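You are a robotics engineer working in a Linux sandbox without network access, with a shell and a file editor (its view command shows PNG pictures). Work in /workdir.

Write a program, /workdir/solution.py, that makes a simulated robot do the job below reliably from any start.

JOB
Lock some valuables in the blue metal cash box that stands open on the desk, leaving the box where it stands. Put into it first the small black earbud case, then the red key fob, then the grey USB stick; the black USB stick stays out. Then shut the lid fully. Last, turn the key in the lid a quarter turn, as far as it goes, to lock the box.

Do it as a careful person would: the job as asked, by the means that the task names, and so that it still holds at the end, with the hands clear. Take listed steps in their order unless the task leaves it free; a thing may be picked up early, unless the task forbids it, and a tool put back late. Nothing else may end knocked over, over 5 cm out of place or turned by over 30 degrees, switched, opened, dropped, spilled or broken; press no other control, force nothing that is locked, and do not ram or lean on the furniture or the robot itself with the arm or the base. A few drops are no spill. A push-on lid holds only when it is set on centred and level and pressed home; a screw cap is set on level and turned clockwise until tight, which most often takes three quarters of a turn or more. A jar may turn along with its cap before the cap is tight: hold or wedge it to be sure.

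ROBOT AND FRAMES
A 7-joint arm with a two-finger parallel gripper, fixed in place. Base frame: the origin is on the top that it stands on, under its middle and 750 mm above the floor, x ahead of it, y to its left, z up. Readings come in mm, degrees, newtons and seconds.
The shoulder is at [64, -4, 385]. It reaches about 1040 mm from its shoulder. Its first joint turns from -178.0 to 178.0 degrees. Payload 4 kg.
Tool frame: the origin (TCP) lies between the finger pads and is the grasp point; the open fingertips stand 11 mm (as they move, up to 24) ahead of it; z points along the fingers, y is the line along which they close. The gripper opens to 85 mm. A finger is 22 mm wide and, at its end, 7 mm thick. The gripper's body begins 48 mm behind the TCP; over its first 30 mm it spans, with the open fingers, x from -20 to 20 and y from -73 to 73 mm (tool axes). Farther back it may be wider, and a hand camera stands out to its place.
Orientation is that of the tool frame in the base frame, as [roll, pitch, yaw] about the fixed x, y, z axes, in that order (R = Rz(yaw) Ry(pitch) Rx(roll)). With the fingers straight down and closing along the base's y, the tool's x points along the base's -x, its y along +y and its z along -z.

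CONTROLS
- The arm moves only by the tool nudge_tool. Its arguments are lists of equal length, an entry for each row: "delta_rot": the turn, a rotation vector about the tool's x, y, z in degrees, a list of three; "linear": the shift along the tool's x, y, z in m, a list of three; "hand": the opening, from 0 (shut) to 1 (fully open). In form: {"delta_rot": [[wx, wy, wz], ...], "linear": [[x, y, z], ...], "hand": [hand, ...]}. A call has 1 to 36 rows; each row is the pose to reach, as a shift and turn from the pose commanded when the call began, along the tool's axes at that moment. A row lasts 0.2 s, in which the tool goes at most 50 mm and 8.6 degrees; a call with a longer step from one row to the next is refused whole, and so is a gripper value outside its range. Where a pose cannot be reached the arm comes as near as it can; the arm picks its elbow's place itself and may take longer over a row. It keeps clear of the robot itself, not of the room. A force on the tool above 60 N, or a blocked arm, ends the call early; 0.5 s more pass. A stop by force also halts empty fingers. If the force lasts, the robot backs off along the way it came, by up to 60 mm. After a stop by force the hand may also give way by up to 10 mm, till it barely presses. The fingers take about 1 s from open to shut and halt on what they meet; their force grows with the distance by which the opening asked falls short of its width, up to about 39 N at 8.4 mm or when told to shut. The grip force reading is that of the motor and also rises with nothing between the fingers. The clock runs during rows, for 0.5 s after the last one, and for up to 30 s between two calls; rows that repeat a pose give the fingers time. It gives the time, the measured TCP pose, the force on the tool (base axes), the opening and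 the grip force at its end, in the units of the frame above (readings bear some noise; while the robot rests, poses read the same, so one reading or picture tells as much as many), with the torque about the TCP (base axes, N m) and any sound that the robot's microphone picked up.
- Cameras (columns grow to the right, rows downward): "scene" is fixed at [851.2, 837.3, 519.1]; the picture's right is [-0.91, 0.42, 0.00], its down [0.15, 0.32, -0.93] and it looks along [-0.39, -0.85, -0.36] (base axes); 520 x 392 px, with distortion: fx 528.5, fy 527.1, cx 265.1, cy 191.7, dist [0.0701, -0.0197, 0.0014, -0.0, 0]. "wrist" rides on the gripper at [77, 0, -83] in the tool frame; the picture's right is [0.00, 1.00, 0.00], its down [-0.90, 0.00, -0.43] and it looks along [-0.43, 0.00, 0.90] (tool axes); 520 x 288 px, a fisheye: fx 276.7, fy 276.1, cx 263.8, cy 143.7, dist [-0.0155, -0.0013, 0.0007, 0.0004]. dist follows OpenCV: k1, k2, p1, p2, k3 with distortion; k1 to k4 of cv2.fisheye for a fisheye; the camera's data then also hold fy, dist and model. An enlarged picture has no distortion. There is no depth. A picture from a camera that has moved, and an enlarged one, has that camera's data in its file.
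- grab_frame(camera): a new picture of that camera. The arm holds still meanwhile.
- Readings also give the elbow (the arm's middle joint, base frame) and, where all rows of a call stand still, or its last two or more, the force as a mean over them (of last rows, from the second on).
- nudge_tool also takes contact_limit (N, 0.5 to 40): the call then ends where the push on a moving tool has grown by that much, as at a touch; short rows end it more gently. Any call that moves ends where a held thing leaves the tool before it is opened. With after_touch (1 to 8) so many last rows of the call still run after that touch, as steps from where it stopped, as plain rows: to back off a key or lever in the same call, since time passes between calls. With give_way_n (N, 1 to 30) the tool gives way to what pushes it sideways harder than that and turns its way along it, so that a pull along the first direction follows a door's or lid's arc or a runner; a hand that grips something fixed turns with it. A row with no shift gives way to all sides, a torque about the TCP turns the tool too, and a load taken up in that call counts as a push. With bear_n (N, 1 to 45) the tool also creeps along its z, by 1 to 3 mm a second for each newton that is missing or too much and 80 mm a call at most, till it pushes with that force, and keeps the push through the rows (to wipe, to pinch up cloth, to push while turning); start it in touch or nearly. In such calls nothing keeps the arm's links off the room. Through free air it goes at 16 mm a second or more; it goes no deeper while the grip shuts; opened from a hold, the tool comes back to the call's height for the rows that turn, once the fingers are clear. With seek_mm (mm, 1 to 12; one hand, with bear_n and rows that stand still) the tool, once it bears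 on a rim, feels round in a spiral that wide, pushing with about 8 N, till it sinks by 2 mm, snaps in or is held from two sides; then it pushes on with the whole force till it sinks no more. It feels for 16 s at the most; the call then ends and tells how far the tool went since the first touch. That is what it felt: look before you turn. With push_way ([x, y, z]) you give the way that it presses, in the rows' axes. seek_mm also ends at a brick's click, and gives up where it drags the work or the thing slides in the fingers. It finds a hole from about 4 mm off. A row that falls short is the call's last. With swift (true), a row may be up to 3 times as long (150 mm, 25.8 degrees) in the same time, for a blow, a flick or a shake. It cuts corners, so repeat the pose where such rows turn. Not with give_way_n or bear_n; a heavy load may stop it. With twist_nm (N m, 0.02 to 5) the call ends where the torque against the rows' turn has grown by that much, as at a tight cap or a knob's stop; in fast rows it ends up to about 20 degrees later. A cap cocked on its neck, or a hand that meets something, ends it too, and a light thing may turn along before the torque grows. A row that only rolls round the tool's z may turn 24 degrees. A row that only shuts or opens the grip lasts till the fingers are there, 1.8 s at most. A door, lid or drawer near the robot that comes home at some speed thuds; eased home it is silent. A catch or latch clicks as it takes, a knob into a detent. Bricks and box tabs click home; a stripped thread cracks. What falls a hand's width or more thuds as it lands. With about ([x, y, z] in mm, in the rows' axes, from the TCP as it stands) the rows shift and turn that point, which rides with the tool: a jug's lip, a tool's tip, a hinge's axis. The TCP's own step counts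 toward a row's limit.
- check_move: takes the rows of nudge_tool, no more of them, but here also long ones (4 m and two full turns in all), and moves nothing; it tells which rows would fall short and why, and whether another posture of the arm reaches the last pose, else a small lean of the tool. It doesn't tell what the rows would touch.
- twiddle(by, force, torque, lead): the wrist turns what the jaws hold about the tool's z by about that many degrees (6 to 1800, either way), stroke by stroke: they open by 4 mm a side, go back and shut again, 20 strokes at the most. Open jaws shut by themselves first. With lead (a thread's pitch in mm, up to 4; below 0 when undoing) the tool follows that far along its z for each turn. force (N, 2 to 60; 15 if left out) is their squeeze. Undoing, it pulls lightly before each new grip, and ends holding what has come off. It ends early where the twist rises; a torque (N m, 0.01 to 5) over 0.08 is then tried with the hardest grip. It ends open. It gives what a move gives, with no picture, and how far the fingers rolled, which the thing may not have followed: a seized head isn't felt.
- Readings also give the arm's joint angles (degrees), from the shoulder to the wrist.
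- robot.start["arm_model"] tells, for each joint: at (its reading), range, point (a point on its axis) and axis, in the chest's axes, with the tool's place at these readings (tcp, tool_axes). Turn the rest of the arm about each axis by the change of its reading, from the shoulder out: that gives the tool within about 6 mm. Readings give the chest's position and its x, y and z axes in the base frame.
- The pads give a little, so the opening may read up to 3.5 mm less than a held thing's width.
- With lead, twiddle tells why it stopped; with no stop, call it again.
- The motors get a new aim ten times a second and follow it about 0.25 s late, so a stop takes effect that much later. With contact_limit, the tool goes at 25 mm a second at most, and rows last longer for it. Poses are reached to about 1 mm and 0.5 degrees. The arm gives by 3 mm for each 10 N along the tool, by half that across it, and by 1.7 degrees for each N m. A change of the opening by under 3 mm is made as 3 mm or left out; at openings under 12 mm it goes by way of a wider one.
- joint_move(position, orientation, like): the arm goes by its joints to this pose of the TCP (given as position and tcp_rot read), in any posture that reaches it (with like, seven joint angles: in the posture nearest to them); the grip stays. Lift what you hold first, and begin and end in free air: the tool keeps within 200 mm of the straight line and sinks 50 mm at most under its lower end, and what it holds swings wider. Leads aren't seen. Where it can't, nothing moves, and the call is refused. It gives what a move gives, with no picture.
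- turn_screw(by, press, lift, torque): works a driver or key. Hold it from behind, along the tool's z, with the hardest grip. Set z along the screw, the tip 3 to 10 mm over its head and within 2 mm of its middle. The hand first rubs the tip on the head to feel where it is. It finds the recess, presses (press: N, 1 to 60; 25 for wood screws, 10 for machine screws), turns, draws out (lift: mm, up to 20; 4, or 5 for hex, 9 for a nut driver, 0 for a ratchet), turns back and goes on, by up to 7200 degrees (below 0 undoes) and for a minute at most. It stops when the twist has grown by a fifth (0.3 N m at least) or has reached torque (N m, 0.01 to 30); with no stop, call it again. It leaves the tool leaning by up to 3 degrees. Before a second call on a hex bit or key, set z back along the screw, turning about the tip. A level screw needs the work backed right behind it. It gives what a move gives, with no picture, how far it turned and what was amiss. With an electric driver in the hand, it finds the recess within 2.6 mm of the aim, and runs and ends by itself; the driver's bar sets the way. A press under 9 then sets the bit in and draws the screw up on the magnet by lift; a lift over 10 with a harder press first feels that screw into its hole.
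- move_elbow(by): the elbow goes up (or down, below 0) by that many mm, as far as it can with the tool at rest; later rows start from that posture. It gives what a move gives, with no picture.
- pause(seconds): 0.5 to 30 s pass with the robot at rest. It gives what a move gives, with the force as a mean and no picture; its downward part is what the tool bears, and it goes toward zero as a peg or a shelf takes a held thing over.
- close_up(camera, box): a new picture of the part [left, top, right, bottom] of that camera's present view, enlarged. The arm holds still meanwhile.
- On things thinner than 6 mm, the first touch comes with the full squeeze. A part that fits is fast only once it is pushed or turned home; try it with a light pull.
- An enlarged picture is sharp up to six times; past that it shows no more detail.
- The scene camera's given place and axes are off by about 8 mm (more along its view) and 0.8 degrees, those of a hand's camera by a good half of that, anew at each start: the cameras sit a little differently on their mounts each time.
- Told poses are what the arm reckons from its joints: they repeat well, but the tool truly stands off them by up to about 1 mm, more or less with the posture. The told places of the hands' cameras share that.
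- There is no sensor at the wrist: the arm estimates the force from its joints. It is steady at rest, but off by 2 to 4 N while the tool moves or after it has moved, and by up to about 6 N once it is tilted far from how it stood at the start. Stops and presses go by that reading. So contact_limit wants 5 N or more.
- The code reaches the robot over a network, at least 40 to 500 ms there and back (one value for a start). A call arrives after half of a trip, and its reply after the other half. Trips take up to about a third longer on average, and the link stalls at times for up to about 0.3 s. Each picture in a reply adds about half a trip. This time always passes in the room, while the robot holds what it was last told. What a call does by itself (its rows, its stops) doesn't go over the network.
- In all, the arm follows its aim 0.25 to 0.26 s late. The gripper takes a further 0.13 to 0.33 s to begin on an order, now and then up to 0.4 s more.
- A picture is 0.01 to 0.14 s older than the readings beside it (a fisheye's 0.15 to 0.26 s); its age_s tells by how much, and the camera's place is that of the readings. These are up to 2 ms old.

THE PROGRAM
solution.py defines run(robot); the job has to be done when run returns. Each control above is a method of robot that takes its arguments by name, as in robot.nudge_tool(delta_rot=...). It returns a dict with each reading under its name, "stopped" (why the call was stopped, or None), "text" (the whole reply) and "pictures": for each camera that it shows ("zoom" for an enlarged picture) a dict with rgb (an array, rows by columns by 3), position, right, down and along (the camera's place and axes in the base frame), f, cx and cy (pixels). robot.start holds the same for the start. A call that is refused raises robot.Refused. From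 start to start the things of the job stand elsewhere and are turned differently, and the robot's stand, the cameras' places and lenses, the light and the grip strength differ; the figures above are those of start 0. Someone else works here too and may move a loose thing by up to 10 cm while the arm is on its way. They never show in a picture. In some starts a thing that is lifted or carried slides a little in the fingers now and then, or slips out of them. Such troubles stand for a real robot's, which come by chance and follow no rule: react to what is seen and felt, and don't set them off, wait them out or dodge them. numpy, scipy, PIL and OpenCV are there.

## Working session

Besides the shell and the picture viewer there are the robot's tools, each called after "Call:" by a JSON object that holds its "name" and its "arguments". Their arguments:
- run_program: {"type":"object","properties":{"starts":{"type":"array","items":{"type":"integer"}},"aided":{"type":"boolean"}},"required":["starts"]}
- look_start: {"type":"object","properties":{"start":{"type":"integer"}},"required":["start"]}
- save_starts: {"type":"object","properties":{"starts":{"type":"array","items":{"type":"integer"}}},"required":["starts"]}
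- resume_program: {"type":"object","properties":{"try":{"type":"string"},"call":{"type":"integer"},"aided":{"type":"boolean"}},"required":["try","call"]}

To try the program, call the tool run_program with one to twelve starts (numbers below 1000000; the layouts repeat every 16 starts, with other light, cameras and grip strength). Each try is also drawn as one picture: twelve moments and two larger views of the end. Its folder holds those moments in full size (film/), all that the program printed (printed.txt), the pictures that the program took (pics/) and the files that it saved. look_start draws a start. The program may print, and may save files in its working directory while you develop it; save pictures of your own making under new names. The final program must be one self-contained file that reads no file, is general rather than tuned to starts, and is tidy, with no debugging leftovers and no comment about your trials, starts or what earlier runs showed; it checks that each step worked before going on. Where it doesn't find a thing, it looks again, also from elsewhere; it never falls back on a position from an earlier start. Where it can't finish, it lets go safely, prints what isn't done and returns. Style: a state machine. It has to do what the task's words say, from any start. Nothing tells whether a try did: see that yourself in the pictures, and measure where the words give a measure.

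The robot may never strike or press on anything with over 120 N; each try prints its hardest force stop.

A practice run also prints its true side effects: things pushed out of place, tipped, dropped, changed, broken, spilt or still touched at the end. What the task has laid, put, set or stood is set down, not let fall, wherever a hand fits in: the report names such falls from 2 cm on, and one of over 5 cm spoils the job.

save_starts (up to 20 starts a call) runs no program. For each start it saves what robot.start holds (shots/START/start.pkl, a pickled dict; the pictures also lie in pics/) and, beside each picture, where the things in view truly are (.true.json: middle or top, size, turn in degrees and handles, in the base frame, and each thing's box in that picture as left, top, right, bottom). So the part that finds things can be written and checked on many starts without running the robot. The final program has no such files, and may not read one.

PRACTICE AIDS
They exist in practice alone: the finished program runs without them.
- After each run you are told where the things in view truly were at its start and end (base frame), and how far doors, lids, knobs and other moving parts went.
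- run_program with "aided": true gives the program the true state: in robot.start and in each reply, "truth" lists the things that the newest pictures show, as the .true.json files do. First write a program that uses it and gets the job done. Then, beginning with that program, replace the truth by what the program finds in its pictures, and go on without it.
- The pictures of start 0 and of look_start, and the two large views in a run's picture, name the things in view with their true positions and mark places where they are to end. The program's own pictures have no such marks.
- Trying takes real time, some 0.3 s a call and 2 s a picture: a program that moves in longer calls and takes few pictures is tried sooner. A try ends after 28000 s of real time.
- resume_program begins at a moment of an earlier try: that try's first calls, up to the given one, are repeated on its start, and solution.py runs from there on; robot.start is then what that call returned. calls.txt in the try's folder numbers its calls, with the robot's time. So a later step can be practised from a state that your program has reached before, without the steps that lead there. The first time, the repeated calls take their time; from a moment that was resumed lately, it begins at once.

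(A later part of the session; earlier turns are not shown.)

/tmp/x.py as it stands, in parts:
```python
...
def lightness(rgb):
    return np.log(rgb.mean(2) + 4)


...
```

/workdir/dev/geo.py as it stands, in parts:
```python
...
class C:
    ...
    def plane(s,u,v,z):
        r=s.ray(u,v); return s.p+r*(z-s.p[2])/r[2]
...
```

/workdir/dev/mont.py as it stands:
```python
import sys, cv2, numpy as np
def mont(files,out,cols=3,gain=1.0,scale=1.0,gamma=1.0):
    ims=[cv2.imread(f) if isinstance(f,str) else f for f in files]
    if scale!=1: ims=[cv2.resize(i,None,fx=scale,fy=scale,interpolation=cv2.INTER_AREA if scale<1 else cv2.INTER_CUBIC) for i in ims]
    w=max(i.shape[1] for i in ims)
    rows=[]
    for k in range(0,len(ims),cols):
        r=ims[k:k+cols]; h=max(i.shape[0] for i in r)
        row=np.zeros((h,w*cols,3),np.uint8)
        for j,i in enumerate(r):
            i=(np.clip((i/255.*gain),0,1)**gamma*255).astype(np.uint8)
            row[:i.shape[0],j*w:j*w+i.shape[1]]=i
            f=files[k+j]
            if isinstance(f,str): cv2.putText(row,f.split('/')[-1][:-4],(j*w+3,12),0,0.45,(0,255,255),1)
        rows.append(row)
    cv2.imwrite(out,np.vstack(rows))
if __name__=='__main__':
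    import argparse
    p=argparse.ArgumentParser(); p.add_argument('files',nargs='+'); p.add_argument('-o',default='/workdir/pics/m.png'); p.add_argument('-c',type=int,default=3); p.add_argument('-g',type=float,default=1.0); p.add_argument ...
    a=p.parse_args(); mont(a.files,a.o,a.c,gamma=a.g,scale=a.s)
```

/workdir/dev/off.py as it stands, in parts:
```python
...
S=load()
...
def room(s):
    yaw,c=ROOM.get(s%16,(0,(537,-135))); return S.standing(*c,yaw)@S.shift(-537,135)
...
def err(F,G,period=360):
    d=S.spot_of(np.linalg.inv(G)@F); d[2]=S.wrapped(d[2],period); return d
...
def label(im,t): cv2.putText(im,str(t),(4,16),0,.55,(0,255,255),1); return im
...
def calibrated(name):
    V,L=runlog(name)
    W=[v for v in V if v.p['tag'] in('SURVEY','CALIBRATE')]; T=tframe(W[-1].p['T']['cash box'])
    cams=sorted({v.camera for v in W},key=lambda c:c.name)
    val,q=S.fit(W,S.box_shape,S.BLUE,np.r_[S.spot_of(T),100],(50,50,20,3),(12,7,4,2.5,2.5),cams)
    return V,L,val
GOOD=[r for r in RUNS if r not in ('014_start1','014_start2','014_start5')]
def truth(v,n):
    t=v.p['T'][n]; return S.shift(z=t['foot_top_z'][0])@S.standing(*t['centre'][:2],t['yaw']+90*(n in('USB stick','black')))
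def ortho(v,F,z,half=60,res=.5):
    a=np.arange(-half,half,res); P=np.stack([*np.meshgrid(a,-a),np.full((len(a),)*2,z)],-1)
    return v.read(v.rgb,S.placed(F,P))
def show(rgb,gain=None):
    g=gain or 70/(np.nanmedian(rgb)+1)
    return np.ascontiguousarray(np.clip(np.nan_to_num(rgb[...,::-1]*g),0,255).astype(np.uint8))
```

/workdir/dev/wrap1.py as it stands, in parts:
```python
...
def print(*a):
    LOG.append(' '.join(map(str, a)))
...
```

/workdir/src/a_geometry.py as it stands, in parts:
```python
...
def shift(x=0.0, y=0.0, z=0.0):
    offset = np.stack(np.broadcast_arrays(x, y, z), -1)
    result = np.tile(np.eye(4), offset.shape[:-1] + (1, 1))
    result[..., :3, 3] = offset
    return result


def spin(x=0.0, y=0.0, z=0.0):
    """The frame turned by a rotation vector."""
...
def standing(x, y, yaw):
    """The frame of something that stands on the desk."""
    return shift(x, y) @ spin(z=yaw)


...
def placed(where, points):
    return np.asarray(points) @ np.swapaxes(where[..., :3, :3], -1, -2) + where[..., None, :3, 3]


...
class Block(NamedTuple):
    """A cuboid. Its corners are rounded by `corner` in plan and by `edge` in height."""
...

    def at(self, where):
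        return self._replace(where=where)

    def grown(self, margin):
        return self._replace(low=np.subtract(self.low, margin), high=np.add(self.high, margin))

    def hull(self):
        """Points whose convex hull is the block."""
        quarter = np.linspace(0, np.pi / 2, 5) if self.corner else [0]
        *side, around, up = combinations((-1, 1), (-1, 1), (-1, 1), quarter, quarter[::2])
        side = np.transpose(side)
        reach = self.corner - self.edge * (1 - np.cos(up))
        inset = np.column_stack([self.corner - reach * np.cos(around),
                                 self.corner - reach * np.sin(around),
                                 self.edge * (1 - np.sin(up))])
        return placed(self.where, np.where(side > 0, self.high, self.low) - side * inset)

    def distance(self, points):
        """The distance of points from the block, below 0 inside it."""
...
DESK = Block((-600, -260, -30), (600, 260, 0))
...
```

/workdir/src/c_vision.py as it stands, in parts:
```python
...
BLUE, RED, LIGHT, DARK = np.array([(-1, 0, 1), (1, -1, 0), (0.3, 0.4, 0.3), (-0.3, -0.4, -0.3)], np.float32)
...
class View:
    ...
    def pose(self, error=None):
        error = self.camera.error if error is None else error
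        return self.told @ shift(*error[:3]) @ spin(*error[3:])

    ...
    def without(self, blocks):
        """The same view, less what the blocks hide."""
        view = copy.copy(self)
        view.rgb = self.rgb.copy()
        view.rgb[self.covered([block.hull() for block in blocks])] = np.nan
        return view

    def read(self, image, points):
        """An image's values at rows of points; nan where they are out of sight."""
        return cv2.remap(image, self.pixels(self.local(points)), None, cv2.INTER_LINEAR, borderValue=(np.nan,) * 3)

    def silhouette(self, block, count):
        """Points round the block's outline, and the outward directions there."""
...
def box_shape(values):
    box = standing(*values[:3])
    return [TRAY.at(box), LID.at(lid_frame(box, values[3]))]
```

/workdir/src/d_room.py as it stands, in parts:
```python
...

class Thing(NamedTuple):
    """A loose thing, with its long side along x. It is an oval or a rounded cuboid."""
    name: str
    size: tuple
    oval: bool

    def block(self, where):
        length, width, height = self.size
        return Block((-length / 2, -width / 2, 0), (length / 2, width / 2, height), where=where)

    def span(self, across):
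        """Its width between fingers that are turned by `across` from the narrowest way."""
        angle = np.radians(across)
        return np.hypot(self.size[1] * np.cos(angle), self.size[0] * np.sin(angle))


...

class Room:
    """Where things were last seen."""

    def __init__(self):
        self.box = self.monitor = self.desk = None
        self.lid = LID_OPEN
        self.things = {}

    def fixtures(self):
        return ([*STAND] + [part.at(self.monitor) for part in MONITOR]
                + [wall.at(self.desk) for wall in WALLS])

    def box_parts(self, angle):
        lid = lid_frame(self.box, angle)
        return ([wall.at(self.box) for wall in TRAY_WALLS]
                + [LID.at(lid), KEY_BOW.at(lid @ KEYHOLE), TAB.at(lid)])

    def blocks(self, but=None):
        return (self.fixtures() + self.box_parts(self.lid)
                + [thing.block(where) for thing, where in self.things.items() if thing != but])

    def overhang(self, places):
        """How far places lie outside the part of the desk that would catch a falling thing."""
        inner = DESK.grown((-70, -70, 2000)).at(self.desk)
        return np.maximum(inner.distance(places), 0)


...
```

View /workdir/pics/m.png

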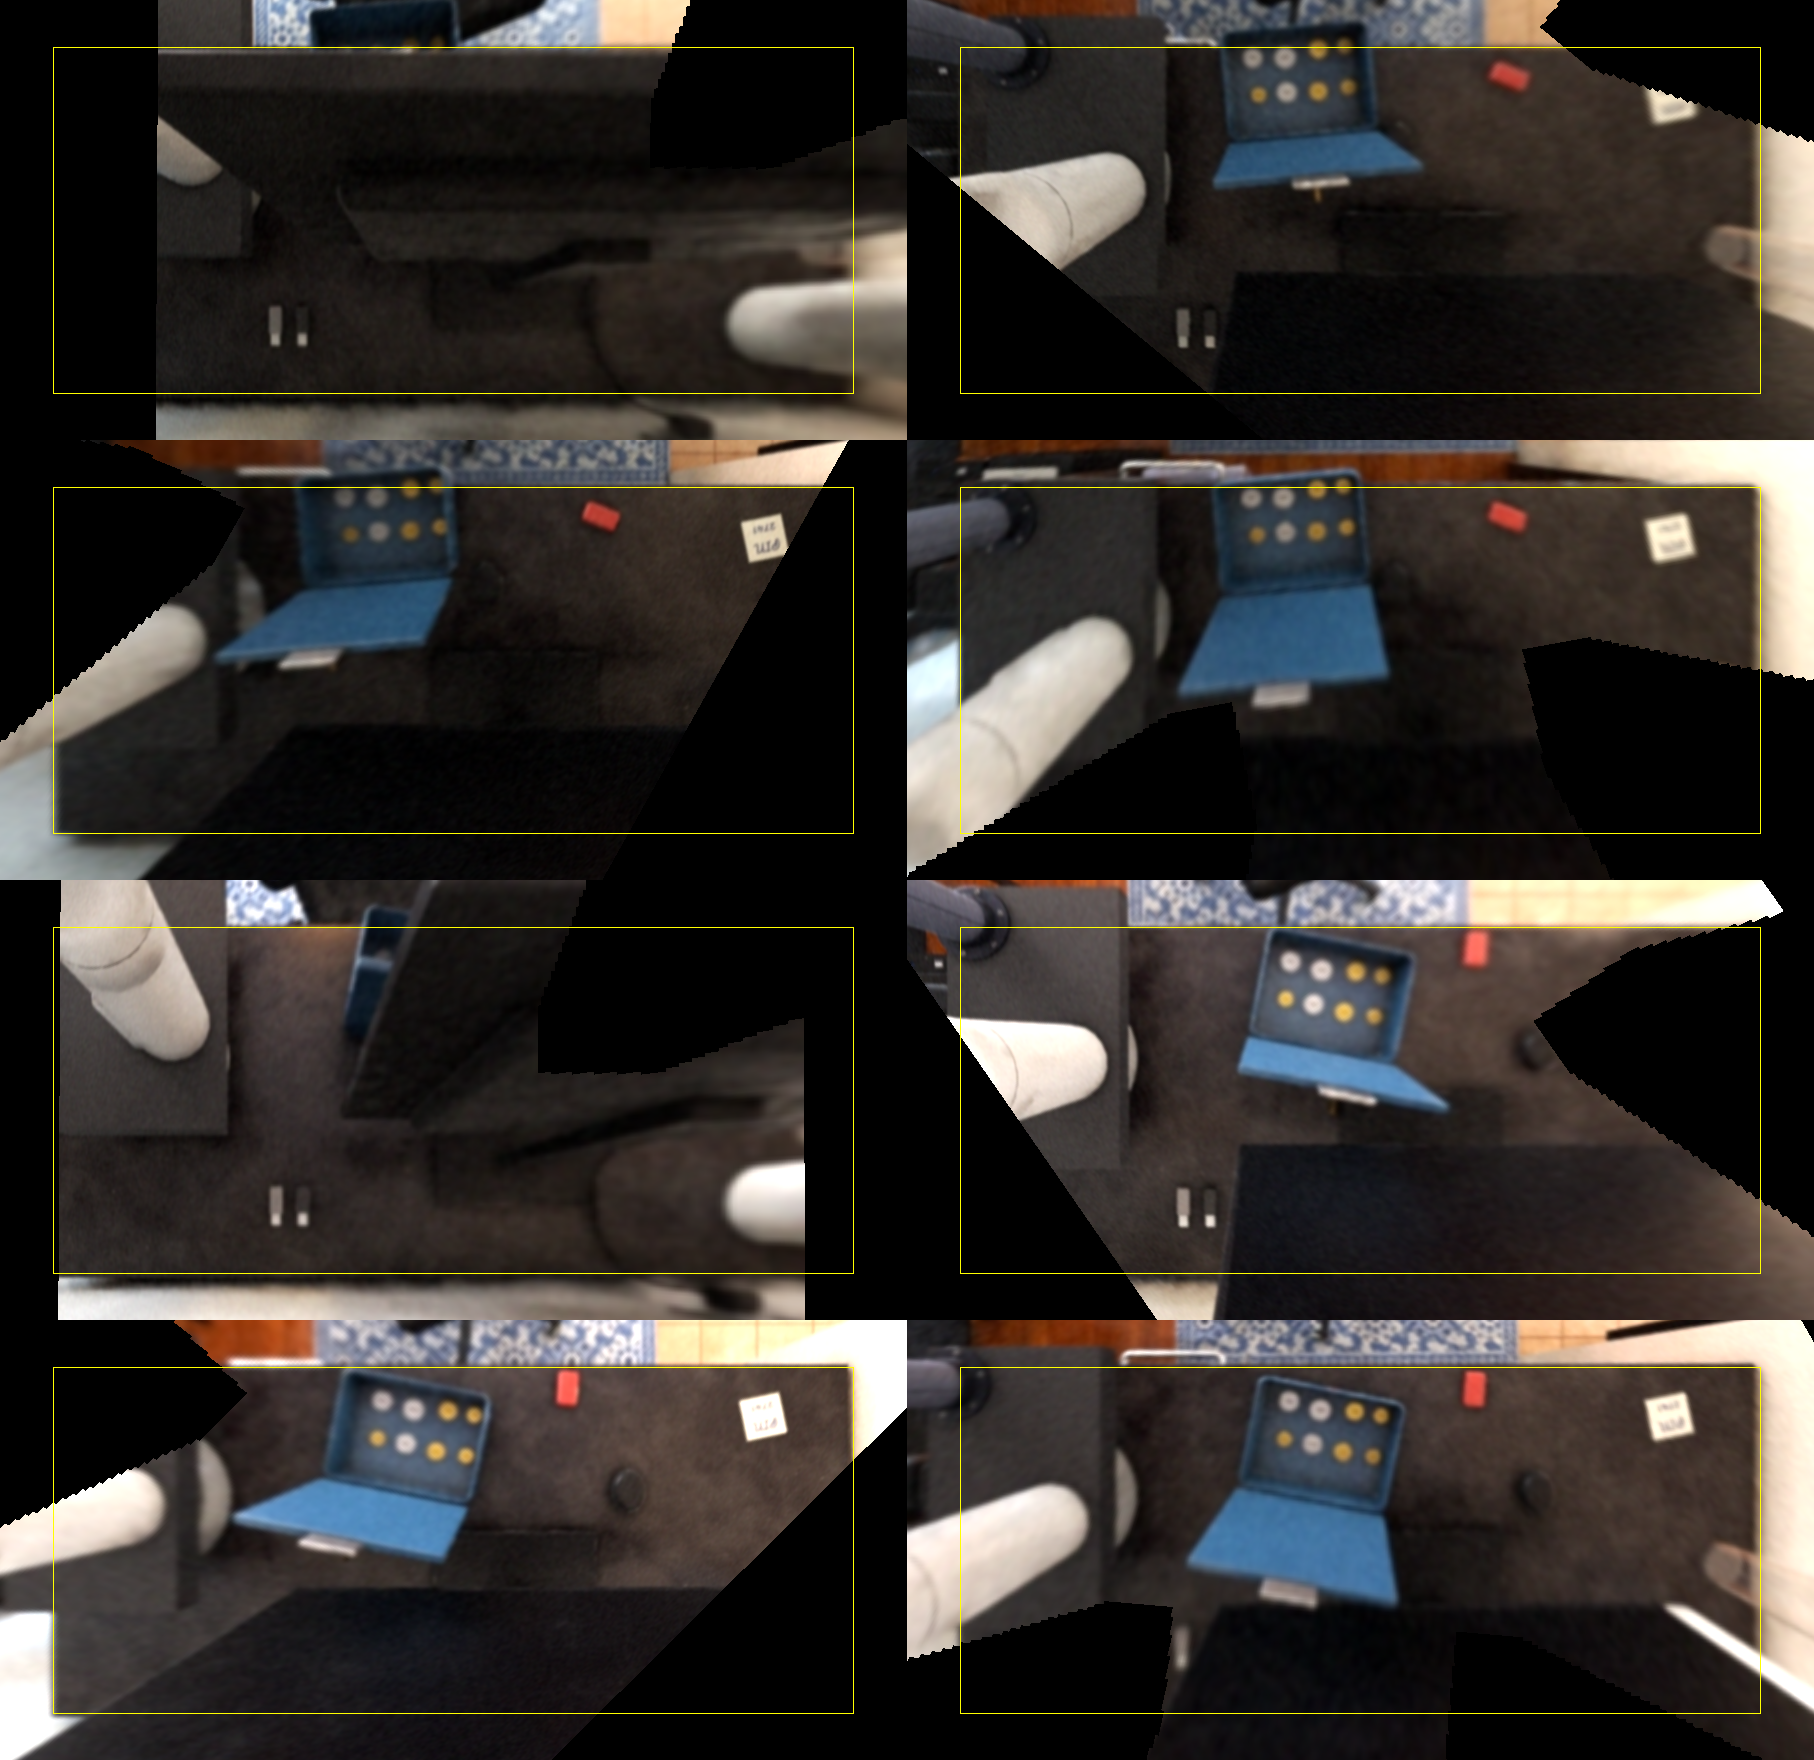

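```bash
cd /workdir; python3 - <<'E'
s=open('src/a_geometry.py').read()
s=s.replace("""    def at(self, where):
        return self._replace(where=where)
""","""    def at(self, where):
        return self._replace(where=where @ self.where)
""")
s=s.replace("np.linspace(0, np.pi / 2, 5) if self.corner else [0]","np.linspace(0, np.pi / 2, 7) if self.corner else [0]").replace("quarter, quarter[::2])","quarter, quarter[::3])")
open('src/a_geometry.py','w').write(s)
s=open('src/d_room.py').read()
a=s.index('class Thing'); b=s.index('class Room')
s=s[:a]+'''class Part(NamedTuple):
    """A part of a thing. It has more of a colour than its surroundings by at least `contrast`."""
    block: Block
    colour: np.ndarray
    contrast: float


class Thing(NamedTuple):
    """A loose thing, with its long side along x. It looks the same when turned by `period`."""
    name: str
    size: tuple
    parts: tuple
    period: int = 180
    oval: bool = False

    def __hash__(self):
        return hash(self.name)

    def block(self, where):
        length, width, height = self.size
        return Block((-length / 2, -width / 2, 0), (length / 2, width / 2, height), where=where)

    def span(self, across):
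        """Its width between fingers that are turned by `across` from the narrowest way."""
        angle = np.radians(across)
        return np.hypot(self.size[1] * np.cos(angle), self.size[0] * np.sin(angle))


CASE_SHELL = Block((-24, -24, 0), (24, 24, 25), 24, 10, np.diag([62 / 48, 1, 1, 1]))
FOB_SHELL = Block((-25, -14, 0), (25, 14, 12), 4, 4)
STICK_SHELL = Block((-12, -9, 0), (28, 9, 8), 1.5, 1.5)
STICK_PLUG = Part(Block((-28, -6, 2), (-12, 6, 6)), LIGHT, 0.3)
CASE = Thing('the earbud case', (62, 48, 25), (Part(CASE_SHELL, DARK, -0.2),), oval=True)
FOB = Thing('the key fob', (50, 28, 12), (Part(FOB_SHELL, RED, 0.3),))
GREY_STICK = Thing('the grey USB stick', (56, 18, 8), (Part(STICK_SHELL, LIGHT, 0.25), STICK_PLUG), 360)
BLACK_STICK = Thing('the black USB stick', (56, 18, 8), (Part(STICK_SHELL, DARK, -0.25), STICK_PLUG), 360)


'''+s[b:]
open('src/d_room.py','w').write(s)
s=open('src/c_vision.py').read()
s+='''def edge_field(level):
    """For each pixel the doubled direction of its edge, of length 1 where that is distinct."""
    slope = sum(unit * ndimage.gaussian_filter(level, 0.8, order, truncate=3)
                for unit, order in ((1, (0, 1)), (1j, (1, 0))))
    tensor, energy = (ndimage.gaussian_filter(np.nan_to_num(part), 1) for part in (slope ** 2, np.abs(slope) ** 2))
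    field = tensor / (energy + 6 * np.nanmedian(np.abs(slope) ** 2) + 1e-5)
    return np.dstack([field.real, field.imag]).astype(np.float32)


def stencils(view, thing, where, height, step):
    """The thing's edges, and the area of each part, as the view shows them on a level plane."""
    half, eye = int((thing.size[0] / 2 + 12) / step), view.pose()[:3, 3]
    edges, areas = np.zeros((2 * half + 1,) * 2 + (2,), np.float32), []
    for part in thing.parts:
        count = int(2 * np.subtract(part.block.high, part.block.low)[:2].sum())
        points, outward = view.silhouette(part.block.at(where), count)
        points = eye + (points - eye) * (height - eye[2]) / (points[:, 2:] - eye[2])
        cells = np.clip((points - where[:3, 3])[:, :2] / step, -half, half).round().astype(np.int32) + half
        double = 2 * np.arctan2(outward[:, 1], outward[:, 0])
        np.add.at(edges, (cells[:, 1], cells[:, 0]), np.column_stack([np.cos(double), np.sin(double)]))
        areas.append(cv2.fillConvexPoly(np.zeros(edges.shape[:2], np.float32), cv2.convexHull(cells), 1))
    return edges / np.linalg.norm(edges, axis=2).sum(), areas


def locate(view, thing, centre, half, step=1.0, debug=None):
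    """The spot within `half` of the centre that looks most like the thing, and how much so."""
    height = centre[2] + (thing.parts[0].block.low[2] + thing.size[2]) / 2
    count, margin = int(half / step), int((thing.size[0] / 2 + 12) / step)
    offsets = np.arange(-count - margin, count + margin + 1) * step
    x, y = np.meshgrid(centre[0] + offsets, centre[1] + offsets)
    flat = np.log(view.read(view.rgb, np.dstack([x, y, np.full_like(x, height)])) + 4)
    seen = np.isfinite(flat[..., 0]).astype(np.float32)
    if not seen.any():
        return None, 0
    field = edge_field(flat @ LIGHT)
    shades = [np.nan_to_num(flat @ part.colour) for part in thing.parts]

    def mean(shade, area):
        total, size = (cv2.matchTemplate(image, area, cv2.TM_CCORR) for image in (shade, seen))
        return total / np.maximum(size, 1)

    best = (None, 0)
    for yaw in np.arange(0, thing.period, 6):
        where = shift(*centre) @ spin(z=yaw)
        edges, areas = stencils(view, thing, where, height, step)
        whole = np.max(areas, 0)
        around = cv2.dilate(whole, np.ones((int(12 / step) + 1,) * 2)) - whole
        scores = cv2.matchTemplate(field, edges, cv2.TM_CCORR)
        raw, cons = scores.copy(), []
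        for part, shade, area in zip(thing.parts, shades, areas):
            contrast = mean(shade, area) - mean(shade, around)
            cons.append(contrast)
            scores *= np.clip(0.5 + (contrast - part.contrast) / 0.2, 0, 1)
        _, score, _, cell = cv2.minMaxLoc(scores)
        if score > best[1]:
            best = shift(*(np.array(cell) - count) * step) @ where, score
            if debug is not None: debug[:] = [raw[cell[::-1]]] + [c[cell[::-1]] for c in cons]
    return best


'''
open('src/c_vision.py','w').write(s)
E
cat > dev/t13.py <<'E'
from off import *
import time
np.set_printoptions(precision=2)
TH={'earbud case':S.CASE,'key fob':S.FOB,'USB stick':S.GREY_STICK,'black':S.BLACK_STICK}
for n,todo in (('earbud case',3),('key fob',2),('USB stick',1),('black',1)):
  print('==',n)
  for name in GOOD:
    if name in('014_start4','014_start8','014_start9') or (name=='011_start0' and todo==1): continue
    V,L,val=calibrated(name); th=TH[n]; out=''
    for tag in('FIND','APPROACH','CHECK_THING'):
        W=[v for v in V if v.p['tag']==tag and v.p['todo']==todo]
        if not W or (n=='black' and tag=='CHECK_THING'): continue
        v=W[0]
        if n not in v.p['T']: continue
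        T=truth(v,n); c=T[:3,3]+(7,-9,0); d=[]; t=time.time()
        F,s=S.locate(v,th,c,60 if tag!='FIND' else 120,1.0,d); t=time.time()-t
        w=v.without([th.block(T).grown(-4)]); F2,s2=S.locate(w,th,c,60 if tag!='FIND' else 200,1.0)
        out+=' | %-18s %.2f (%.2f) %-12s'%(err(F,T,th.period).round(1),s,s2,np.array(d[1:]))
    print(name[-6:],out,round(t,2))
E
cd dev; OMP_NUM_THREADS=1 python3 t13.py
```

```text
== earbud case
start0  | [ -2.8  -1.  -11. ] 0.66 (0.37) [-0.08]      | [-0.9 -0.3 -5. ]   0.80 (0.28) [-0.]        | [ 1.4  0.2 -2. ]   0.85 (0.31) [0.67]       0.19
start3  | [ 3.4 -2.5 -9. ]   0.60 (0.40) [0.14]       | [ 1.1 -0.8  3. ]   0.81 (0.22) [0.16]       | [1.9 1.2 6. ]      0.73 (0.30) [0.66]       0.18
start7  | [2.3 1.9 3. ]      0.85 (0.44) [0.08]       | [ 1.4 -0.1 -3. ]   0.85 (0.32) [0.06]       | [ 1.  -0.1 -2. ]   0.90 (0.39) [0.72]       0.18
start1  | [1. 1. 0.]         0.88 (0.41) [-0.03]      | [ 1.  0. -6.]      0.81 (0.32) [-0.01]      | [-3.1  0.4 -1. ]   0.87 (0.32) [0.81]       0.18
start2  | [ 2.2 -1.7 -5. ]   0.87 (0.40) [0.05]       | [  3.2  -1.6 -11. ] 0.70 (0.28) [0.13]       | [ 1.9  0.6 -6. ]   0.73 (0.25) [0.35]       0.19
start4  | [ 1.7 -1.1 -8. ]   0.81 (0.38) [0.15]       | [ 2.2 -0.2 -2. ]   0.81 (0.24) [0.42]       | [-3.6  0.4  4. ]   0.89 (0.36) [0.66]       0.17
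start5  | [ 1.6 -1.6  5. ]   0.85 (0.40) [-0.03]      | [  2.2   0.3 -19. ] 0.76 (0.28) [-0.08]      | [0.5 3.  3. ]      0.82 (0.31) [0.5]        0.17
start8  | [ 1.3 -1.8  1. ]   0.85 (0.37) [-0.07]      | [ 0.9 -0.5  1. ]   0.77 (0.31) [0.09]       | [ 1.  -0.3 -6. ]   0.82 (0.34) [0.38]       0.17
start9  | [-0.9  1.1 -2. ]   0.78 (0.49) [-0.01]      | [ 0.4  3.  16. ]   0.65 (0.25) [0.1]        | [-0.2 -2.   7. ]   0.64 (0.27) [0.83]       0.18
== key fob
start0  | [ 1.1 -2.   1. ]   0.78 (0.32) [0.4]        | [0. 0. 1.]         0.93 (0.93) [0.56]       | [ 0.8 -0.6  2. ]   0.58 (0.42) [0.78]       0.18
start3  | [ 1.5 -1.6 -2. ]   0.90 (0.80) [0.68]       | [ 0.9 -0.3 -2. ]   0.90 (0.89) [0.84]       | [-7.6 -1.9 -2. ]   0.35 (0.29) [0.64]       0.17
start7  | [ 0.5 -0.8  2. ]   0.94 (0.93) [0.65]       | [-0.  0.  2.]      0.93 (0.93) [0.77]       | [ 3.2  3.8 -3. ]   0.33 (0.24) [0.51]       0.16
start1  | [-1.  -0.1 -2. ]   0.90 (0.85) [0.65]       | [ 0. -0. -2.]      0.88 (0.88) [0.61]       | [ 0.2 -1.  -1. ]   0.58 (0.56) [0.71]       0.17
start2  | [ 0.6 -2.2  0. ]   0.94 (0.80) [0.67]       | [ 1.5 -2.4  0. ]   0.94 (0.94) [0.62]       | [1.3 3.9 3. ]      0.48 (0.37) [0.59]       0.18
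start4  | [ 1.   0.2 -1. ]   0.96 (0.93) [0.44]       | [ 1.   0.2 -1. ]   0.83 (0.84) [0.4]        | [2.2 0.1 4. ]      0.51 (0.43) [0.62]       0.18
start5  | [-0.7 -0.7  0. ]   0.94 (0.91) [0.45]       | [1.4 0.1 0. ]      0.91 (0.91) [0.59]       | [ 0.7 -2.1 -3. ]   0.51 (0.43) [0.74]       0.18
start8  | [-0.6 -0.8 -2. ]   0.95 (0.91) [0.6]        | [-2.6 -1.7 -2. ]   0.87 (0.80) [0.52]       | [ 0.3  1.  -6. ]   0.48 (0.41) [0.67]       0.16
start9  | [-0.4  0.9 -2. ]   0.90 (0.86) [0.67]       | [-0.9 -0.4 -2. ]   0.89 (0.89) [0.63]       | [-3.1 -0.7  1. ]   0.60 (0.52) [1.03]       0.15
== USB stick
start3  | [   0.    0. -180.] 0.80 (0.78) [1.08 1.55]  | [  -2.    0. -180.] 0.83 (0.67) [1.03 1.3 ]  | [ -2.2  -0.  178. ] 0.63 (0.38) [0.42 0.67]  0.44
start7  | [  -1.    0. -180.] 0.84 (0.83) [1.13 1.53]  | [  -1.    0. -180.] 0.80 (0.70) [1.06 1.28]  | [  1.1   0.9 177. ] 0.48 (0.35) [0.39 0.58]  0.4
start1  | [  -1.   38. -180.] 0.81 (0.83) [0.43 1.57]  | [  -1.    0. -180.] 0.81 (0.77) [0.9  1.11]  | [ -1.2   0.8 178. ] 0.72 (0.53) [0.49 0.87]  0.39
start2  | [  -1.   39. -180.] 0.84 (0.85) [0.39 1.53]  | [  -1.    0. -180.] 0.83 (0.70) [0.94 1.18]  | [  -1.2    0.8 -180. ] 0.72 (0.51) [0.38 0.67]  0.47
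start4  | [  -0.7   -0.7 -177. ] 0.79 (0.79) [0.87 1.18]  | [  0.   0. 177.]   0.81 (0.68) [0.72 0.99]  | [  -0.6    1.3 -180. ] 0.67 (0.29) [0.38 0.8 ]  0.45
start5  | [  -1.    0. -180.] 0.82 (0.80) [1.13 1.54]  | [   0.    0. -180.] 0.81 (0.81) [0.93 1.13]  | [ 20.6 -23.5 177. ] 0.36 (0.36) [0.4  0.64]  0.43
start8  | [  -1.   41. -180.] 0.86 (0.87) [0.49 1.63]  | [  -1.    0. -180.] 0.83 (0.71) [1.07 1.31]  | [ -1.3  -0.6 179. ] 0.66 (0.60) [0.63 0.82]  0.44
start9  | [   0.    0. -180.] 0.82 (0.79) [1.08 1.47]  | [   0.    1. -180.] 0.83 (0.70) [1.12 1.45]  0.46
== black
start3  | [ -1.   4. 174.]   0.48 (0.47) [-0.13  1.26] | [ 20. -20.  90.]   0.46 (0.41) [-0.14  1.06] 0.47
start7  | [  -1.   -4. -174.] 0.50 (0.54) [-0.14  1.15] | [ 21. -20.  90.]   0.48 (0.44) [-0.05  0.91] 0.5
start1  | [  -3.    1. -180.] 0.47 (0.50) [-0.16  1.07] | [  -1.   -1. -180.] 0.71 (0.61) [-0.07  0.94] 0.47
start2  | [  -3.   -3. -180.] 0.63 (0.60) [-0.16  1.08] | [  -1.    0. -174.] 0.72 (0.60) [-0.1   0.99] 0.52
start4  | [  -2.1    3.5 -177. ] 0.52 (0.57) [-0.15  0.71] | [   0.    0. -177.] 0.70 (0.53) [-0.06  0.89] 0.51
start5  | [  -3.    4. -180.] 0.52 (0.52) [-0.15  1.07] | [   0.   -1. -180.] 0.72 (0.63) [-0.09  0.85] 0.51
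start8  | [  -3.   -3. -174.] 0.47 (0.54) [-0.16  1.23] | [ 20. -20.  90.]   0.54 (0.47) [-0.07  0.89] 0.48
start9  | [  -2.   -3. -174.] 0.46 (0.50) [-0.16  1.19] | [  -1.    0. -180.] 0.66 (0.55) [-0.15  1.08] 0.5
```

```bash
cd /workdir; python3 - <<'E'
s=open('src/d_room.py').read()
a=s.index('class Part'); b=s.index('class Room')
s=s[:a]+'''class Thing:
    """A loose thing, with its long side along x. It looks the same when turned by `period`.

    `tone` takes the log colours of its parts and of their surroundings, and is
    above 0 where they are as they should be.
    """

    def __init__(self, name, size, parts, tone, period=180, oval=False):
        self.name, self.size, self.parts = name, size, parts
        self.tone, self.period, self.oval = tone, period, oval

    def block(self, where):
        length, width, height = self.size
        return Block((-length / 2, -width / 2, 0), (length / 2, width / 2, height), where=where)

    def span(self, across):
        """Its width between fingers that are turned by `across` from the narrowest way."""
        angle = np.radians(across)
        return np.hypot(self.size[1] * np.cos(angle), self.size[0] * np.sin(angle))


def stick_tone(colour):
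    """A stick's plug shines. Its shell is nearer to the plug or to the desk in lightness."""
    return lambda shell, plug, around: min((plug - around) @ LIGHT - 0.3,
                                           (shell - (plug + around) / 2 + 0.12) @ colour)


STICK = (Block((-28, -9, 0), (12, 9, 8), 1.5, 1.5), Block((12, -6, 2), (28, 6, 6)))
CASE = Thing('the earbud case', (62, 48, 25),
             [Block((-24, -24, 0), (24, 24, 25), 24, 10, np.diag([62 / 48, 1, 1, 1]))],
             lambda shell, around: (shell - around) @ DARK + 0.3, oval=True)
FOB = Thing('the key fob', (50, 28, 12), [Block((-25, -14, 0), (25, 14, 12), 4, 4)],
            lambda shell, around: (shell - around) @ RED - 0.25)
GREY_STICK = Thing('the grey USB stick', (56, 18, 8), STICK, stick_tone(LIGHT), 360)
BLACK_STICK = Thing('the black USB stick', (56, 18, 8), STICK, stick_tone(DARK), 360)
PAPER_ROLL = Thing('the paper roll', (114, 114, 235), [Block((-57, -57, 233), (57, 57, 235), 57)],
                   lambda top, around: (top - around) @ LIGHT + 0.3, 1)
GLASS = Thing('the glass', (74, 74, 150), [Block((-37, -37, 148), (37, 37, 150), 37)],
              lambda top, around: 1, 1)


'''+s[b:]
open('src/d_room.py','w').write(s)
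s=open('src/c_vision.py').read()
a=s.index('def stencils')
s=s[:a]+'''def stencils(view, thing, where, height, step):
    """The thing's edges, and the areas of its parts and round them, as seen on a level plane."""
    half, eye = int((thing.size[0] / 2 + 12) / step), view.pose()[:3, 3]
    edges, areas = np.zeros((2 * half + 1,) * 2 + (2,), np.float32), []
    for part in thing.parts:
        points, outward = view.silhouette(part.at(where), int(2 * np.subtract(part.high, part.low)[:2].sum()))
        points = eye + (points - eye) * (height - eye[2]) / (points[:, 2:] - eye[2])
        cells = np.clip((points - where[:3, 3])[:, :2] / step, -half, half).round().astype(np.int32) + half
        double = 2 * np.arctan2(outward[:, 1], outward[:, 0])
        np.add.at(edges, (cells[:, 1], cells[:, 0]), np.column_stack([np.cos(double), np.sin(double)]))
        areas.append(cv2.fillConvexPoly(np.zeros(edges.shape[:2], np.uint8), cv2.convexHull(cells), 1))
    whole = np.max(areas, 0)
    around = cv2.dilate(whole, np.ones((int(6 / step) * 2 + 1,) * 2)) - whole
    return edges / np.linalg.norm(edges, axis=2).sum(), np.array([*areas, around]) > 0


def locate(view, thing, centre, half, ground, step=1.0):
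    """The spot on the ground, within `half` of the centre, that is most like the thing, and how much."""
    height = centre[2] + (thing.parts[0].low[2] + thing.size[2]) / 2
    count, margin = int(half / step), int((thing.size[0] / 2 + 12) / step)
    offsets = np.arange(-count - margin, count + margin + 1) * step
    points = np.dstack(np.broadcast_arrays(centre[0] + offsets, centre[1] + offsets[:, None], height))
    flat = np.log(view.read(view.rgb, points) + 4)
    seen, spots = np.isfinite(flat[..., 0]), points[margin:-margin, margin:-margin] * (1, 1, 0)
    allowed = (ground.distance(spots) < 1) & seen[margin:-margin, margin:-margin]
    best = None, 0
    if not allowed.any():
        return best
    field = edge_field(flat @ LIGHT)
    for yaw in range(0, thing.period, 6):
        edges, areas = stencils(view, thing, shift(*centre) @ spin(z=yaw), height, step)
        scores = cv2.matchTemplate(field, edges, cv2.TM_CCORR) * allowed
        peaks = (scores == cv2.dilate(scores, np.ones((9, 9)))) & (scores > max(best[1], 0.25))
        for row, column in np.argwhere(peaks):
            patch = np.s_[row:row + len(edges), column:column + len(edges)]
            colours = [flat[patch][area & seen[patch]] for area in areas]
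            if min(map(len, colours)) > 0:
                tone = thing.tone(*(colour.mean(0) for colour in colours))
                score = scores[row, column] * np.clip(0.5 + tone / 0.2, 0, 1)
                if score > best[1]:
                    best = shift(*spots[row, column, :2], centre[2]) @ spin(z=yaw), score
    return best


'''
open('src/c_vision.py','w').write(s)
E
cat > dev/t13.py <<'E'
from off import *
import time
np.set_printoptions(precision=2)
TH={'earbud case':S.CASE,'key fob':S.FOB,'USB stick':S.GREY_STICK,'black':S.BLACK_STICK}
C={}
for n,todo in (('earbud case',3),('key fob',2),('USB stick',1),('black',1)):
  print('==',n)
  for name in GOOD:
    if name in('014_start4','014_start8','014_start9') or (name=='011_start0' and todo==1): continue
    if name not in C: C[name]=calibrated(name)
    V,L,val=C[name]; th=TH[n]; out=''; R=room(int(name.split('start')[1])); rm=S.Room(); rm.box=S.standing(*val[:3]); rm.monitor=R@S.shift(537,-109); rm.desk=R@S.shift(445,-65)
    for tag in('FIND','APPROACH','CLOSE_LID'):
        W=[v for v in V if v.p['tag']==tag and (v.p['todo']==todo or tag=='CLOSE_LID')]
        if not W or (n=='black' and tag=='CLOSE_LID'): continue
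        v=W[0]
        if n not in v.p['T']: continue
        v=v.without([b for b in rm.blocks() if b.high[2]>15 or b.low[2]>1])
        T=truth(v,n); c=T[:3,3]+(7,-9,0); t=time.time(); half,step={'FIND':(200,1.5),'APPROACH':(110,1),'CLOSE_LID':(110,1)}[tag]
        F,s=S.locate(v,th,c,half,S.DESK.at(rm.desk),step); t=time.time()-t
        w=v.without([th.block(T).grown(2)]); F2,s2=S.locate(w,th,c,half,S.DESK.at(rm.desk),step)
        out+=' | %-22s %.2f (%.2f)'%(err(F,T,th.period).round(1) if s else None,s,s2)
    print(name[-6:],out,round(t,2))
E
cd dev; OMP_NUM_THREADS=1 python3 t13.py
cat > t14.py <<'E'
from off import *
np.set_printoptions(precision=0)
for name in GOOD:
    if name in('014_start4','014_start8','014_start9'): continue
    V,L,val=calibrated(name); R=room(int(name.split('start')[1])); rm=S.Room(); rm.box=S.standing(*val[:3]); rm.monitor=R@S.shift(537,-109); rm.desk=R@S.shift(445,-65)
    W=[v for v in V if v.p['tag'] in('SURVEY','FIND')]; W=[W[k].without([*S.STAND,*(p.at(rm.monitor) for p in S.MONITOR)]) for k in (1,2,4,6,8,10,11)]
    for th in (S.PAPER_ROLL,S.GLASS):
        out=''
        for v in W:
            F,s=S.locate(v,th,rm.desk[:3,3],600,S.DESK.at(rm.desk),2.5)
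            out+=' | %-14s %.2f'%(S.placed(np.linalg.inv(R),[F[:3,3]])[0,:2] if s else '',s)
        print(name[-6:],out)
E
OMP_NUM_THREADS=1 python3 t14.py
```

```text
== earbud case
start0  | [ -3.2  -0.  -17. ]    0.62 (0.38) | [-0.9 -0.3 -5. ]       0.81 (0.00) | [  3.9  -3.1 -26. ]    0.49 (0.48) 0.21
start3  | [ 3.9 -2.4 -9. ]       0.62 (0.43) | [ 1.1 -0.8  3. ]       0.81 (0.26) | [0. 0. 0.]             0.74 (0.42) 0.21
start7  | [2.7 2.2 3. ]          0.77 (0.44) | [ 1.4 -0.1 -3. ]       0.84 (0.18) | [-0.3 -2.  -2. ]       0.90 (0.65) 0.22
start1  | [1.5 2.  6. ]          0.84 (0.57) | [ 1.  0. -6.]          0.81 (0.00) | [ 0.8  1.2 -2. ]       0.68 (0.38) 0.24
start2  | [ 2.2 -1.2 -5. ]       0.84 (0.40) | [  3.2  -1.6 -11. ]    0.71 (0.31) | [ 2.2 -0.3 -6. ]       0.72 (0.59) 0.23
start4  | [ 3.  -1.9 -8. ]       0.77 (0.39) | [ 2.2 -0.2 -2. ]       0.80 (0.00) | [-4.6  4.4  4. ]       0.74 (0.56) 0.24
start5  | [  0.5  -0.2 -13. ]    0.79 (0.42) | [ 4.4  0.6 -7. ]       0.77 (0.29) | [-0.8  1.1 -3. ]       0.82 (0.44) 0.24
start8  | [ 1.5 -2.5  7. ]       0.78 (0.38) | [ 0.9 -0.5  1. ]       0.77 (0.38) | [  2.9  -4.1 -24. ]    0.64 (0.52) 0.24
start9  | [ 0.3  2.5 10. ]       0.74 (0.35) | [ 0.4  3.  16. ]       0.65 (0.00) 0.25
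== key fob
start0  | [-0.7  1.7  1. ]       0.91 (0.01) | [0. 0. 1.]             0.93 (0.00) | [-1.4 -0.1  2. ]       0.66 (0.00) 0.21
start3  | [ 1.4 -2.1 -2. ]       0.88 (0.00) | [ 0.9 -0.3 -2. ]       0.88 (0.00) | [-2.7 -0.9 -2. ]       0.67 (0.00) 0.22
start7  | [ 1.2 -1.   2. ]       0.92 (0.00) | [-0.  0.  2.]          0.93 (0.00) | [-0.9  2.  -3. ]       0.78 (0.00) 0.24
start1  | [ 0.1 -1.  -2. ]       0.88 (0.03) | [ 0. -0. -2.]          0.88 (0.00) | [ 1.4 -1.8 -1. ]       0.77 (0.03) 0.23
start2  | [ 0.2 -1.6  0. ]       0.92 (0.00) | [ 1.5 -2.4  0. ]       0.94 (0.00) | [-0.6  2.8 -3. ]       0.86 (0.00) 0.21
start4  | [ 1.4  0.8 -1. ]       0.92 (0.00) | [ 2.2 -0.6 -1. ]       0.81 (0.00) | [-0.5  0.9 -2. ]       0.67 (0.00) 0.21
start5  | [-0.6 -1.4  0. ]       0.92 (0.00) | [0. 0. 0.]             0.90 (0.00) | [-3.1 -0.5 -3. ]       0.56 (0.00) 0.25
start8  | [-0.6 -0.8 -2. ]       0.93 (0.00) | [-2.6 -1.7 -2. ]       0.86 (0.00) | [-1.3  2.5  0. ]       0.62 (0.01) 0.2
start9  | [-0.5 -0.2 -2. ]       0.88 (0.00) | [-0.9 -0.4 -2. ]       0.88 (0.00) 0.21
== USB stick
start3  | [0. 1. 0.]             0.73 (0.50) | [-2.  0.  0.]          0.83 (0.44) | [ 0.5 -1.3 -2. ]       0.77 (0.43) 0.48
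start7  | [-1.5 -0.5  0. ]       0.76 (0.64) | [0. 0. 0.]             0.82 (0.63) | [ 0.1  1.  -3. ]       0.64 (0.55) 0.47
start1  | [-1.5 -2.   0. ]       0.77 (0.62) | [-1.  0.  0.]          0.82 (0.29) | [-0.8 -1.2 -2. ]       0.75 (0.14) 0.39
start2  | [-1.5 -0.5  0. ]       0.77 (0.65) | [-1. -1.  0.]          0.83 (0.26) | [-1.2  0.8 -0. ]       0.75 (0.46) 0.44
start4  | [-0.7  0.7 -3. ]       0.73 (0.63) | [ 0.  -1.4  3. ]       0.81 (0.34) | [-1.   0.3 -0. ]       0.74 (0.33) 0.45
start5  | [-1.5 -0.5  0. ]       0.72 (0.53) | [0. 0. 0.]             0.80 (0.26) | [14.3  0.8 -3. ]       0.38 (0.25) 0.48
start8  | [-1.  0.  0.]          0.75 (0.64) | [-1.  0.  0.]          0.82 (0.53) | [-0.9  0.3 -1. ]       0.49 (0.38) 0.42
start9  | [0. 1. 0.]             0.76 (0.59) | [0. 0. 0.]             0.84 (0.24) 0.45
== black
start3  | [-1.5  1.   0. ]       0.72 (0.08) | [ 20. -20. -90.]       0.47 (0.27) 0.4
start7  | [-1.5 -0.5  0. ]       0.76 (0.26) | [ 21. -21. -90.]       0.47 (0.33) 0.44
start1  | [-1.5 -2.   0. ]       0.76 (0.10) | [-1.  1.  0.]          0.75 (0.29) 0.54
start2  | [-1.5 -0.5  0. ]       0.80 (0.27) | [-1.  1.  0.]          0.77 (0.31) 0.41
start4  | [-0.7  0.7 -3. ]       0.75 (0.25) | [0.7 0.7 3. ]          0.67 (0.32) 0.42
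start5  | [-1.5  1.   0. ]       0.72 (0.00) | [0. 1. 0.]             0.79 (0.20) 0.43
start8  | [-1.   1.5  0. ]       0.81 (0.05) | [-1.  0.  0.]          0.66 (0.33) 0.46
start9  | [0. 1. 0.]             0.72 (0.25) | [0. 1. 0.]             0.71 (0.29) 0.4
start0  | [405. 168.]    0.30 | [392.  80.]    0.51 | [492. 122.]    0.34 | [472.  38.]    0.40 |                0.00 | [ 808. -170.]  0.27 |                0.00
start0  | [748. 168.]    0.37 | [740. 105.]    0.60 | [865. 155.]    0.40 | [502.  75.]    0.46 | [898.  92.]    0.42 | [ 990. -100.]  0.59 | [ 888. -135.]  0.42
start3  | [468. 185.]    0.29 | [420.  88.]    0.37 | [525. 120.]    0.36 | [498.  45.]    0.41 | [ 910. -188.]  0.37 |                0.00 | [832. 128.]    0.27
start3  | [825. 192.]    0.33 | [485.  30.]    0.42 | [502. 138.]    0.41 | [465. 160.]    0.47 | [772. 138.]    0.46 | [ 988. -100.]  0.64 | [912. 155.]    0.42
start7  | [445.  35.]    0.54 | [420.  80.]    0.37 | [508.  98.]    0.40 | [445. 148.]    0.43 | [525. 185.]    0.29 | [855. -55.]    0.26 | [855. 108.]    0.25
start7  | [478.  32.]    0.44 | [450. 128.]    0.49 | [518. 138.]    0.44 | [482. 165.]    0.40 | [640.  48.]    0.65 | [890. -98.]    0.60 | [875. -90.]    0.48
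start1  | [ 638. -240.]  0.34 | [345.  72.]    0.40 | [455.  80.]    0.43 | [410. 130.]    0.36 | [ 912. -200.]  0.34 |                0.00 |                0.00
start1  | [ 720. -220.]  0.53 | [358. 172.]    0.47 | [518. 195.]    0.48 | [438. 115.]    0.40 | [635. 115.]    0.33 | [845.  92.]    0.34 | [785. 145.]    0.27
start2  | [398.  45.]    0.52 | [352.  65.]    0.44 | [452.  75.]    0.42 | [412. 118.]    0.39 |                0.00 |                0.00 | [862.  28.]    0.18
start2  | [772.  82.]    0.54 | [360. 172.]    0.47 | [520. 192.]    0.49 | [430. 138.]    0.44 | [700. 145.]    0.55 | [795.  88.]    0.37 | [ 882. -140.]  0.57
start4  | [298.  89.]    0.49 | [261.  80.]    0.44 | [358. 103.]    0.48 | [309. 145.]    0.42 | [ 917. -208.]  0.37 |                0.00 |                0.00
start4  | [252.  89.]    0.44 | [293. 101.]    0.42 | [293.  98.]    0.42 | [321. 144.]    0.48 | [696. 172.]    0.29 | [852. 151.]    0.37 | [571. 195.]    0.36
start5  | [358. 128.]    0.36 | [340.  88.]    0.48 | [430. 130.]    0.44 | [410.  62.]    0.47 | [795. 188.]    0.25 |                0.00 |                0.00
start5  | [348. 145.]    0.45 | [740. 110.]    0.53 | [395. 148.]    0.44 | [385. 108.]    0.45 | [698. 190.]    0.30 | [ 855. -122.]  0.38 | [ 880. -128.]  0.58
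start8  |                0.00 | [285.  85.]    0.47 | [395.  65.]    0.43 | [348. 133.]    0.35 | [318.  78.]    0.30 | [858. 115.]    0.26 | [812.  87.]    0.17
start8  | [290. 183.]    0.32 | [318. 118.]    0.45 | [480. 190.]    0.54 | [360. 148.]    0.42 | [808.  60.]    0.35 | [930. 147.]    0.44 | [900. 125.]    0.37
start9  | [325. 118.]    0.37 | [328. 110.]    0.33 | [405. 140.]    0.28 | [372. 188.]    0.33 |                0.00 |                0.00 |                0.00
start9  | [ 768. -212.]  0.57 | [378. 142.]    0.39 | [372. 162.]    0.38 | [332. 185.]    0.39 | [742. 125.]    0.42 | [485. 158.]    0.37 | [825. 150.]    0.35
```

```bash
cd /workdir/dev; cat >> off.py <<'E'
def true_room(name,val):
    R=room(int(name.split('start')[1])); rm=S.Room(); rm.box=S.standing(*val[:3]); rm.monitor=R@S.shift(537,-109); rm.desk=R@S.shift(445,-65); return rm
UNIQ=[r for r in GOOD if r not in('014_start4','014_start8','014_start9')]
E
cat > t15.py <<'E'
from off import *
ims=[]
for name in UNIQ:
    V,L,val=calibrated(name); rm=true_room(name,val)
    W=[v for v in V if v.p['tag'] in('SURVEY','FIND')]; W=[W[k].without([*S.STAND,*(p.at(rm.monitor) for p in S.MONITOR),*S.box_shape(val)]) for k in (1,2,4,6,8,10)]
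    x,y=np.meshgrid(np.arange(-594,600,12.),np.arange(254,-260,-12.))
    Ls=[]
    for v in W:
        im=v.rgb@S.LIGHT
        l=np.array([v.read(im,S.placed(rm.desk,np.dstack([x,y,0*x+z]))) for z in (5,40,75,110)])
        Ls.append(l/np.nanmedian(l[0]))
    Ls=np.array(Ls); m=np.fmin.reduce(Ls,0); base=m[0]; col=np.fmin.reduce(m,0)*(base>0)
    ims.append(label(cv2.resize(cv2.applyColorMap(np.clip(np.nan_to_num(base)*100,0,255).astype(np.uint8),cv2.COLORMAP_TURBO),None,fx=5,fy=5,interpolation=0),name))
    ims.append(cv2.resize(cv2.applyColorMap(np.clip(np.nan_to_num(col)*100,0,255).astype(np.uint8),cv2.COLORMAP_TURBO),None,fx=5,fy=5,interpolation=0))
mont(ims,'/workdir/pics/m.png',4)
ims=[]
for name in UNIQ[1:]:
    V,L,val=calibrated(name); rm=true_room(name,val)
    for n,th,tag,todo in (('USB stick',S.GREY_STICK,'FIND',1),('USB stick',S.GREY_STICK,'APPROACH',1),('USB stick',S.GREY_STICK,'CLOSE_LID',0),('earbud case',S.CASE,'CLOSE_LID',0),('earbud case',S.CASE,'FIND',3)):
      for second in (0,1):
        W=[v for v in V if v.p['tag']==tag and v.p['todo']==todo]
        if not W: ims.append(np.zeros((180,180,3),np.uint8)); continue
        v=W[0].without([b for b in rm.blocks() if b.high[2]>15 or b.low[2]>1]); T=truth(v,n); half,step={'FIND':(200,1.5),'APPROACH':(110,1),'CLOSE_LID':(110,1)}[tag]
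        w=v.without([th.block(T).grown(2)]) if second else v
        F,s=S.locate(w,th,T[:3,3]+(7,-9,0),half,S.DESK.at(rm.desk),step)
        if F is None: ims.append(np.zeros((180,180,3),np.uint8)); continue
        z=th.size[2]/2; im=show(ortho(w,F,z,45,.5)); eye=v.pose()[:3,3]
        for p in th.parts:
            P=v.silhouette(p.at(F),30)[0]; P=eye+(P-eye)*(F[2,3]+z-eye[2])/(P[:,2:]-eye[2]); P=S.placed(np.linalg.inv(F),P)
            for a,b,_ in P: im[int(np.clip(90.5-2*b,0,179)),int(np.clip(90.5+2*a,0,179))]=(0,255,0)
        ims.append(label(im,'%.2f'%s))
mont(ims,'/workdir/pics/m2.png',10)
E
OMP_NUM_THREADS=1 python3 t15.py
```

```text
(no output)
```

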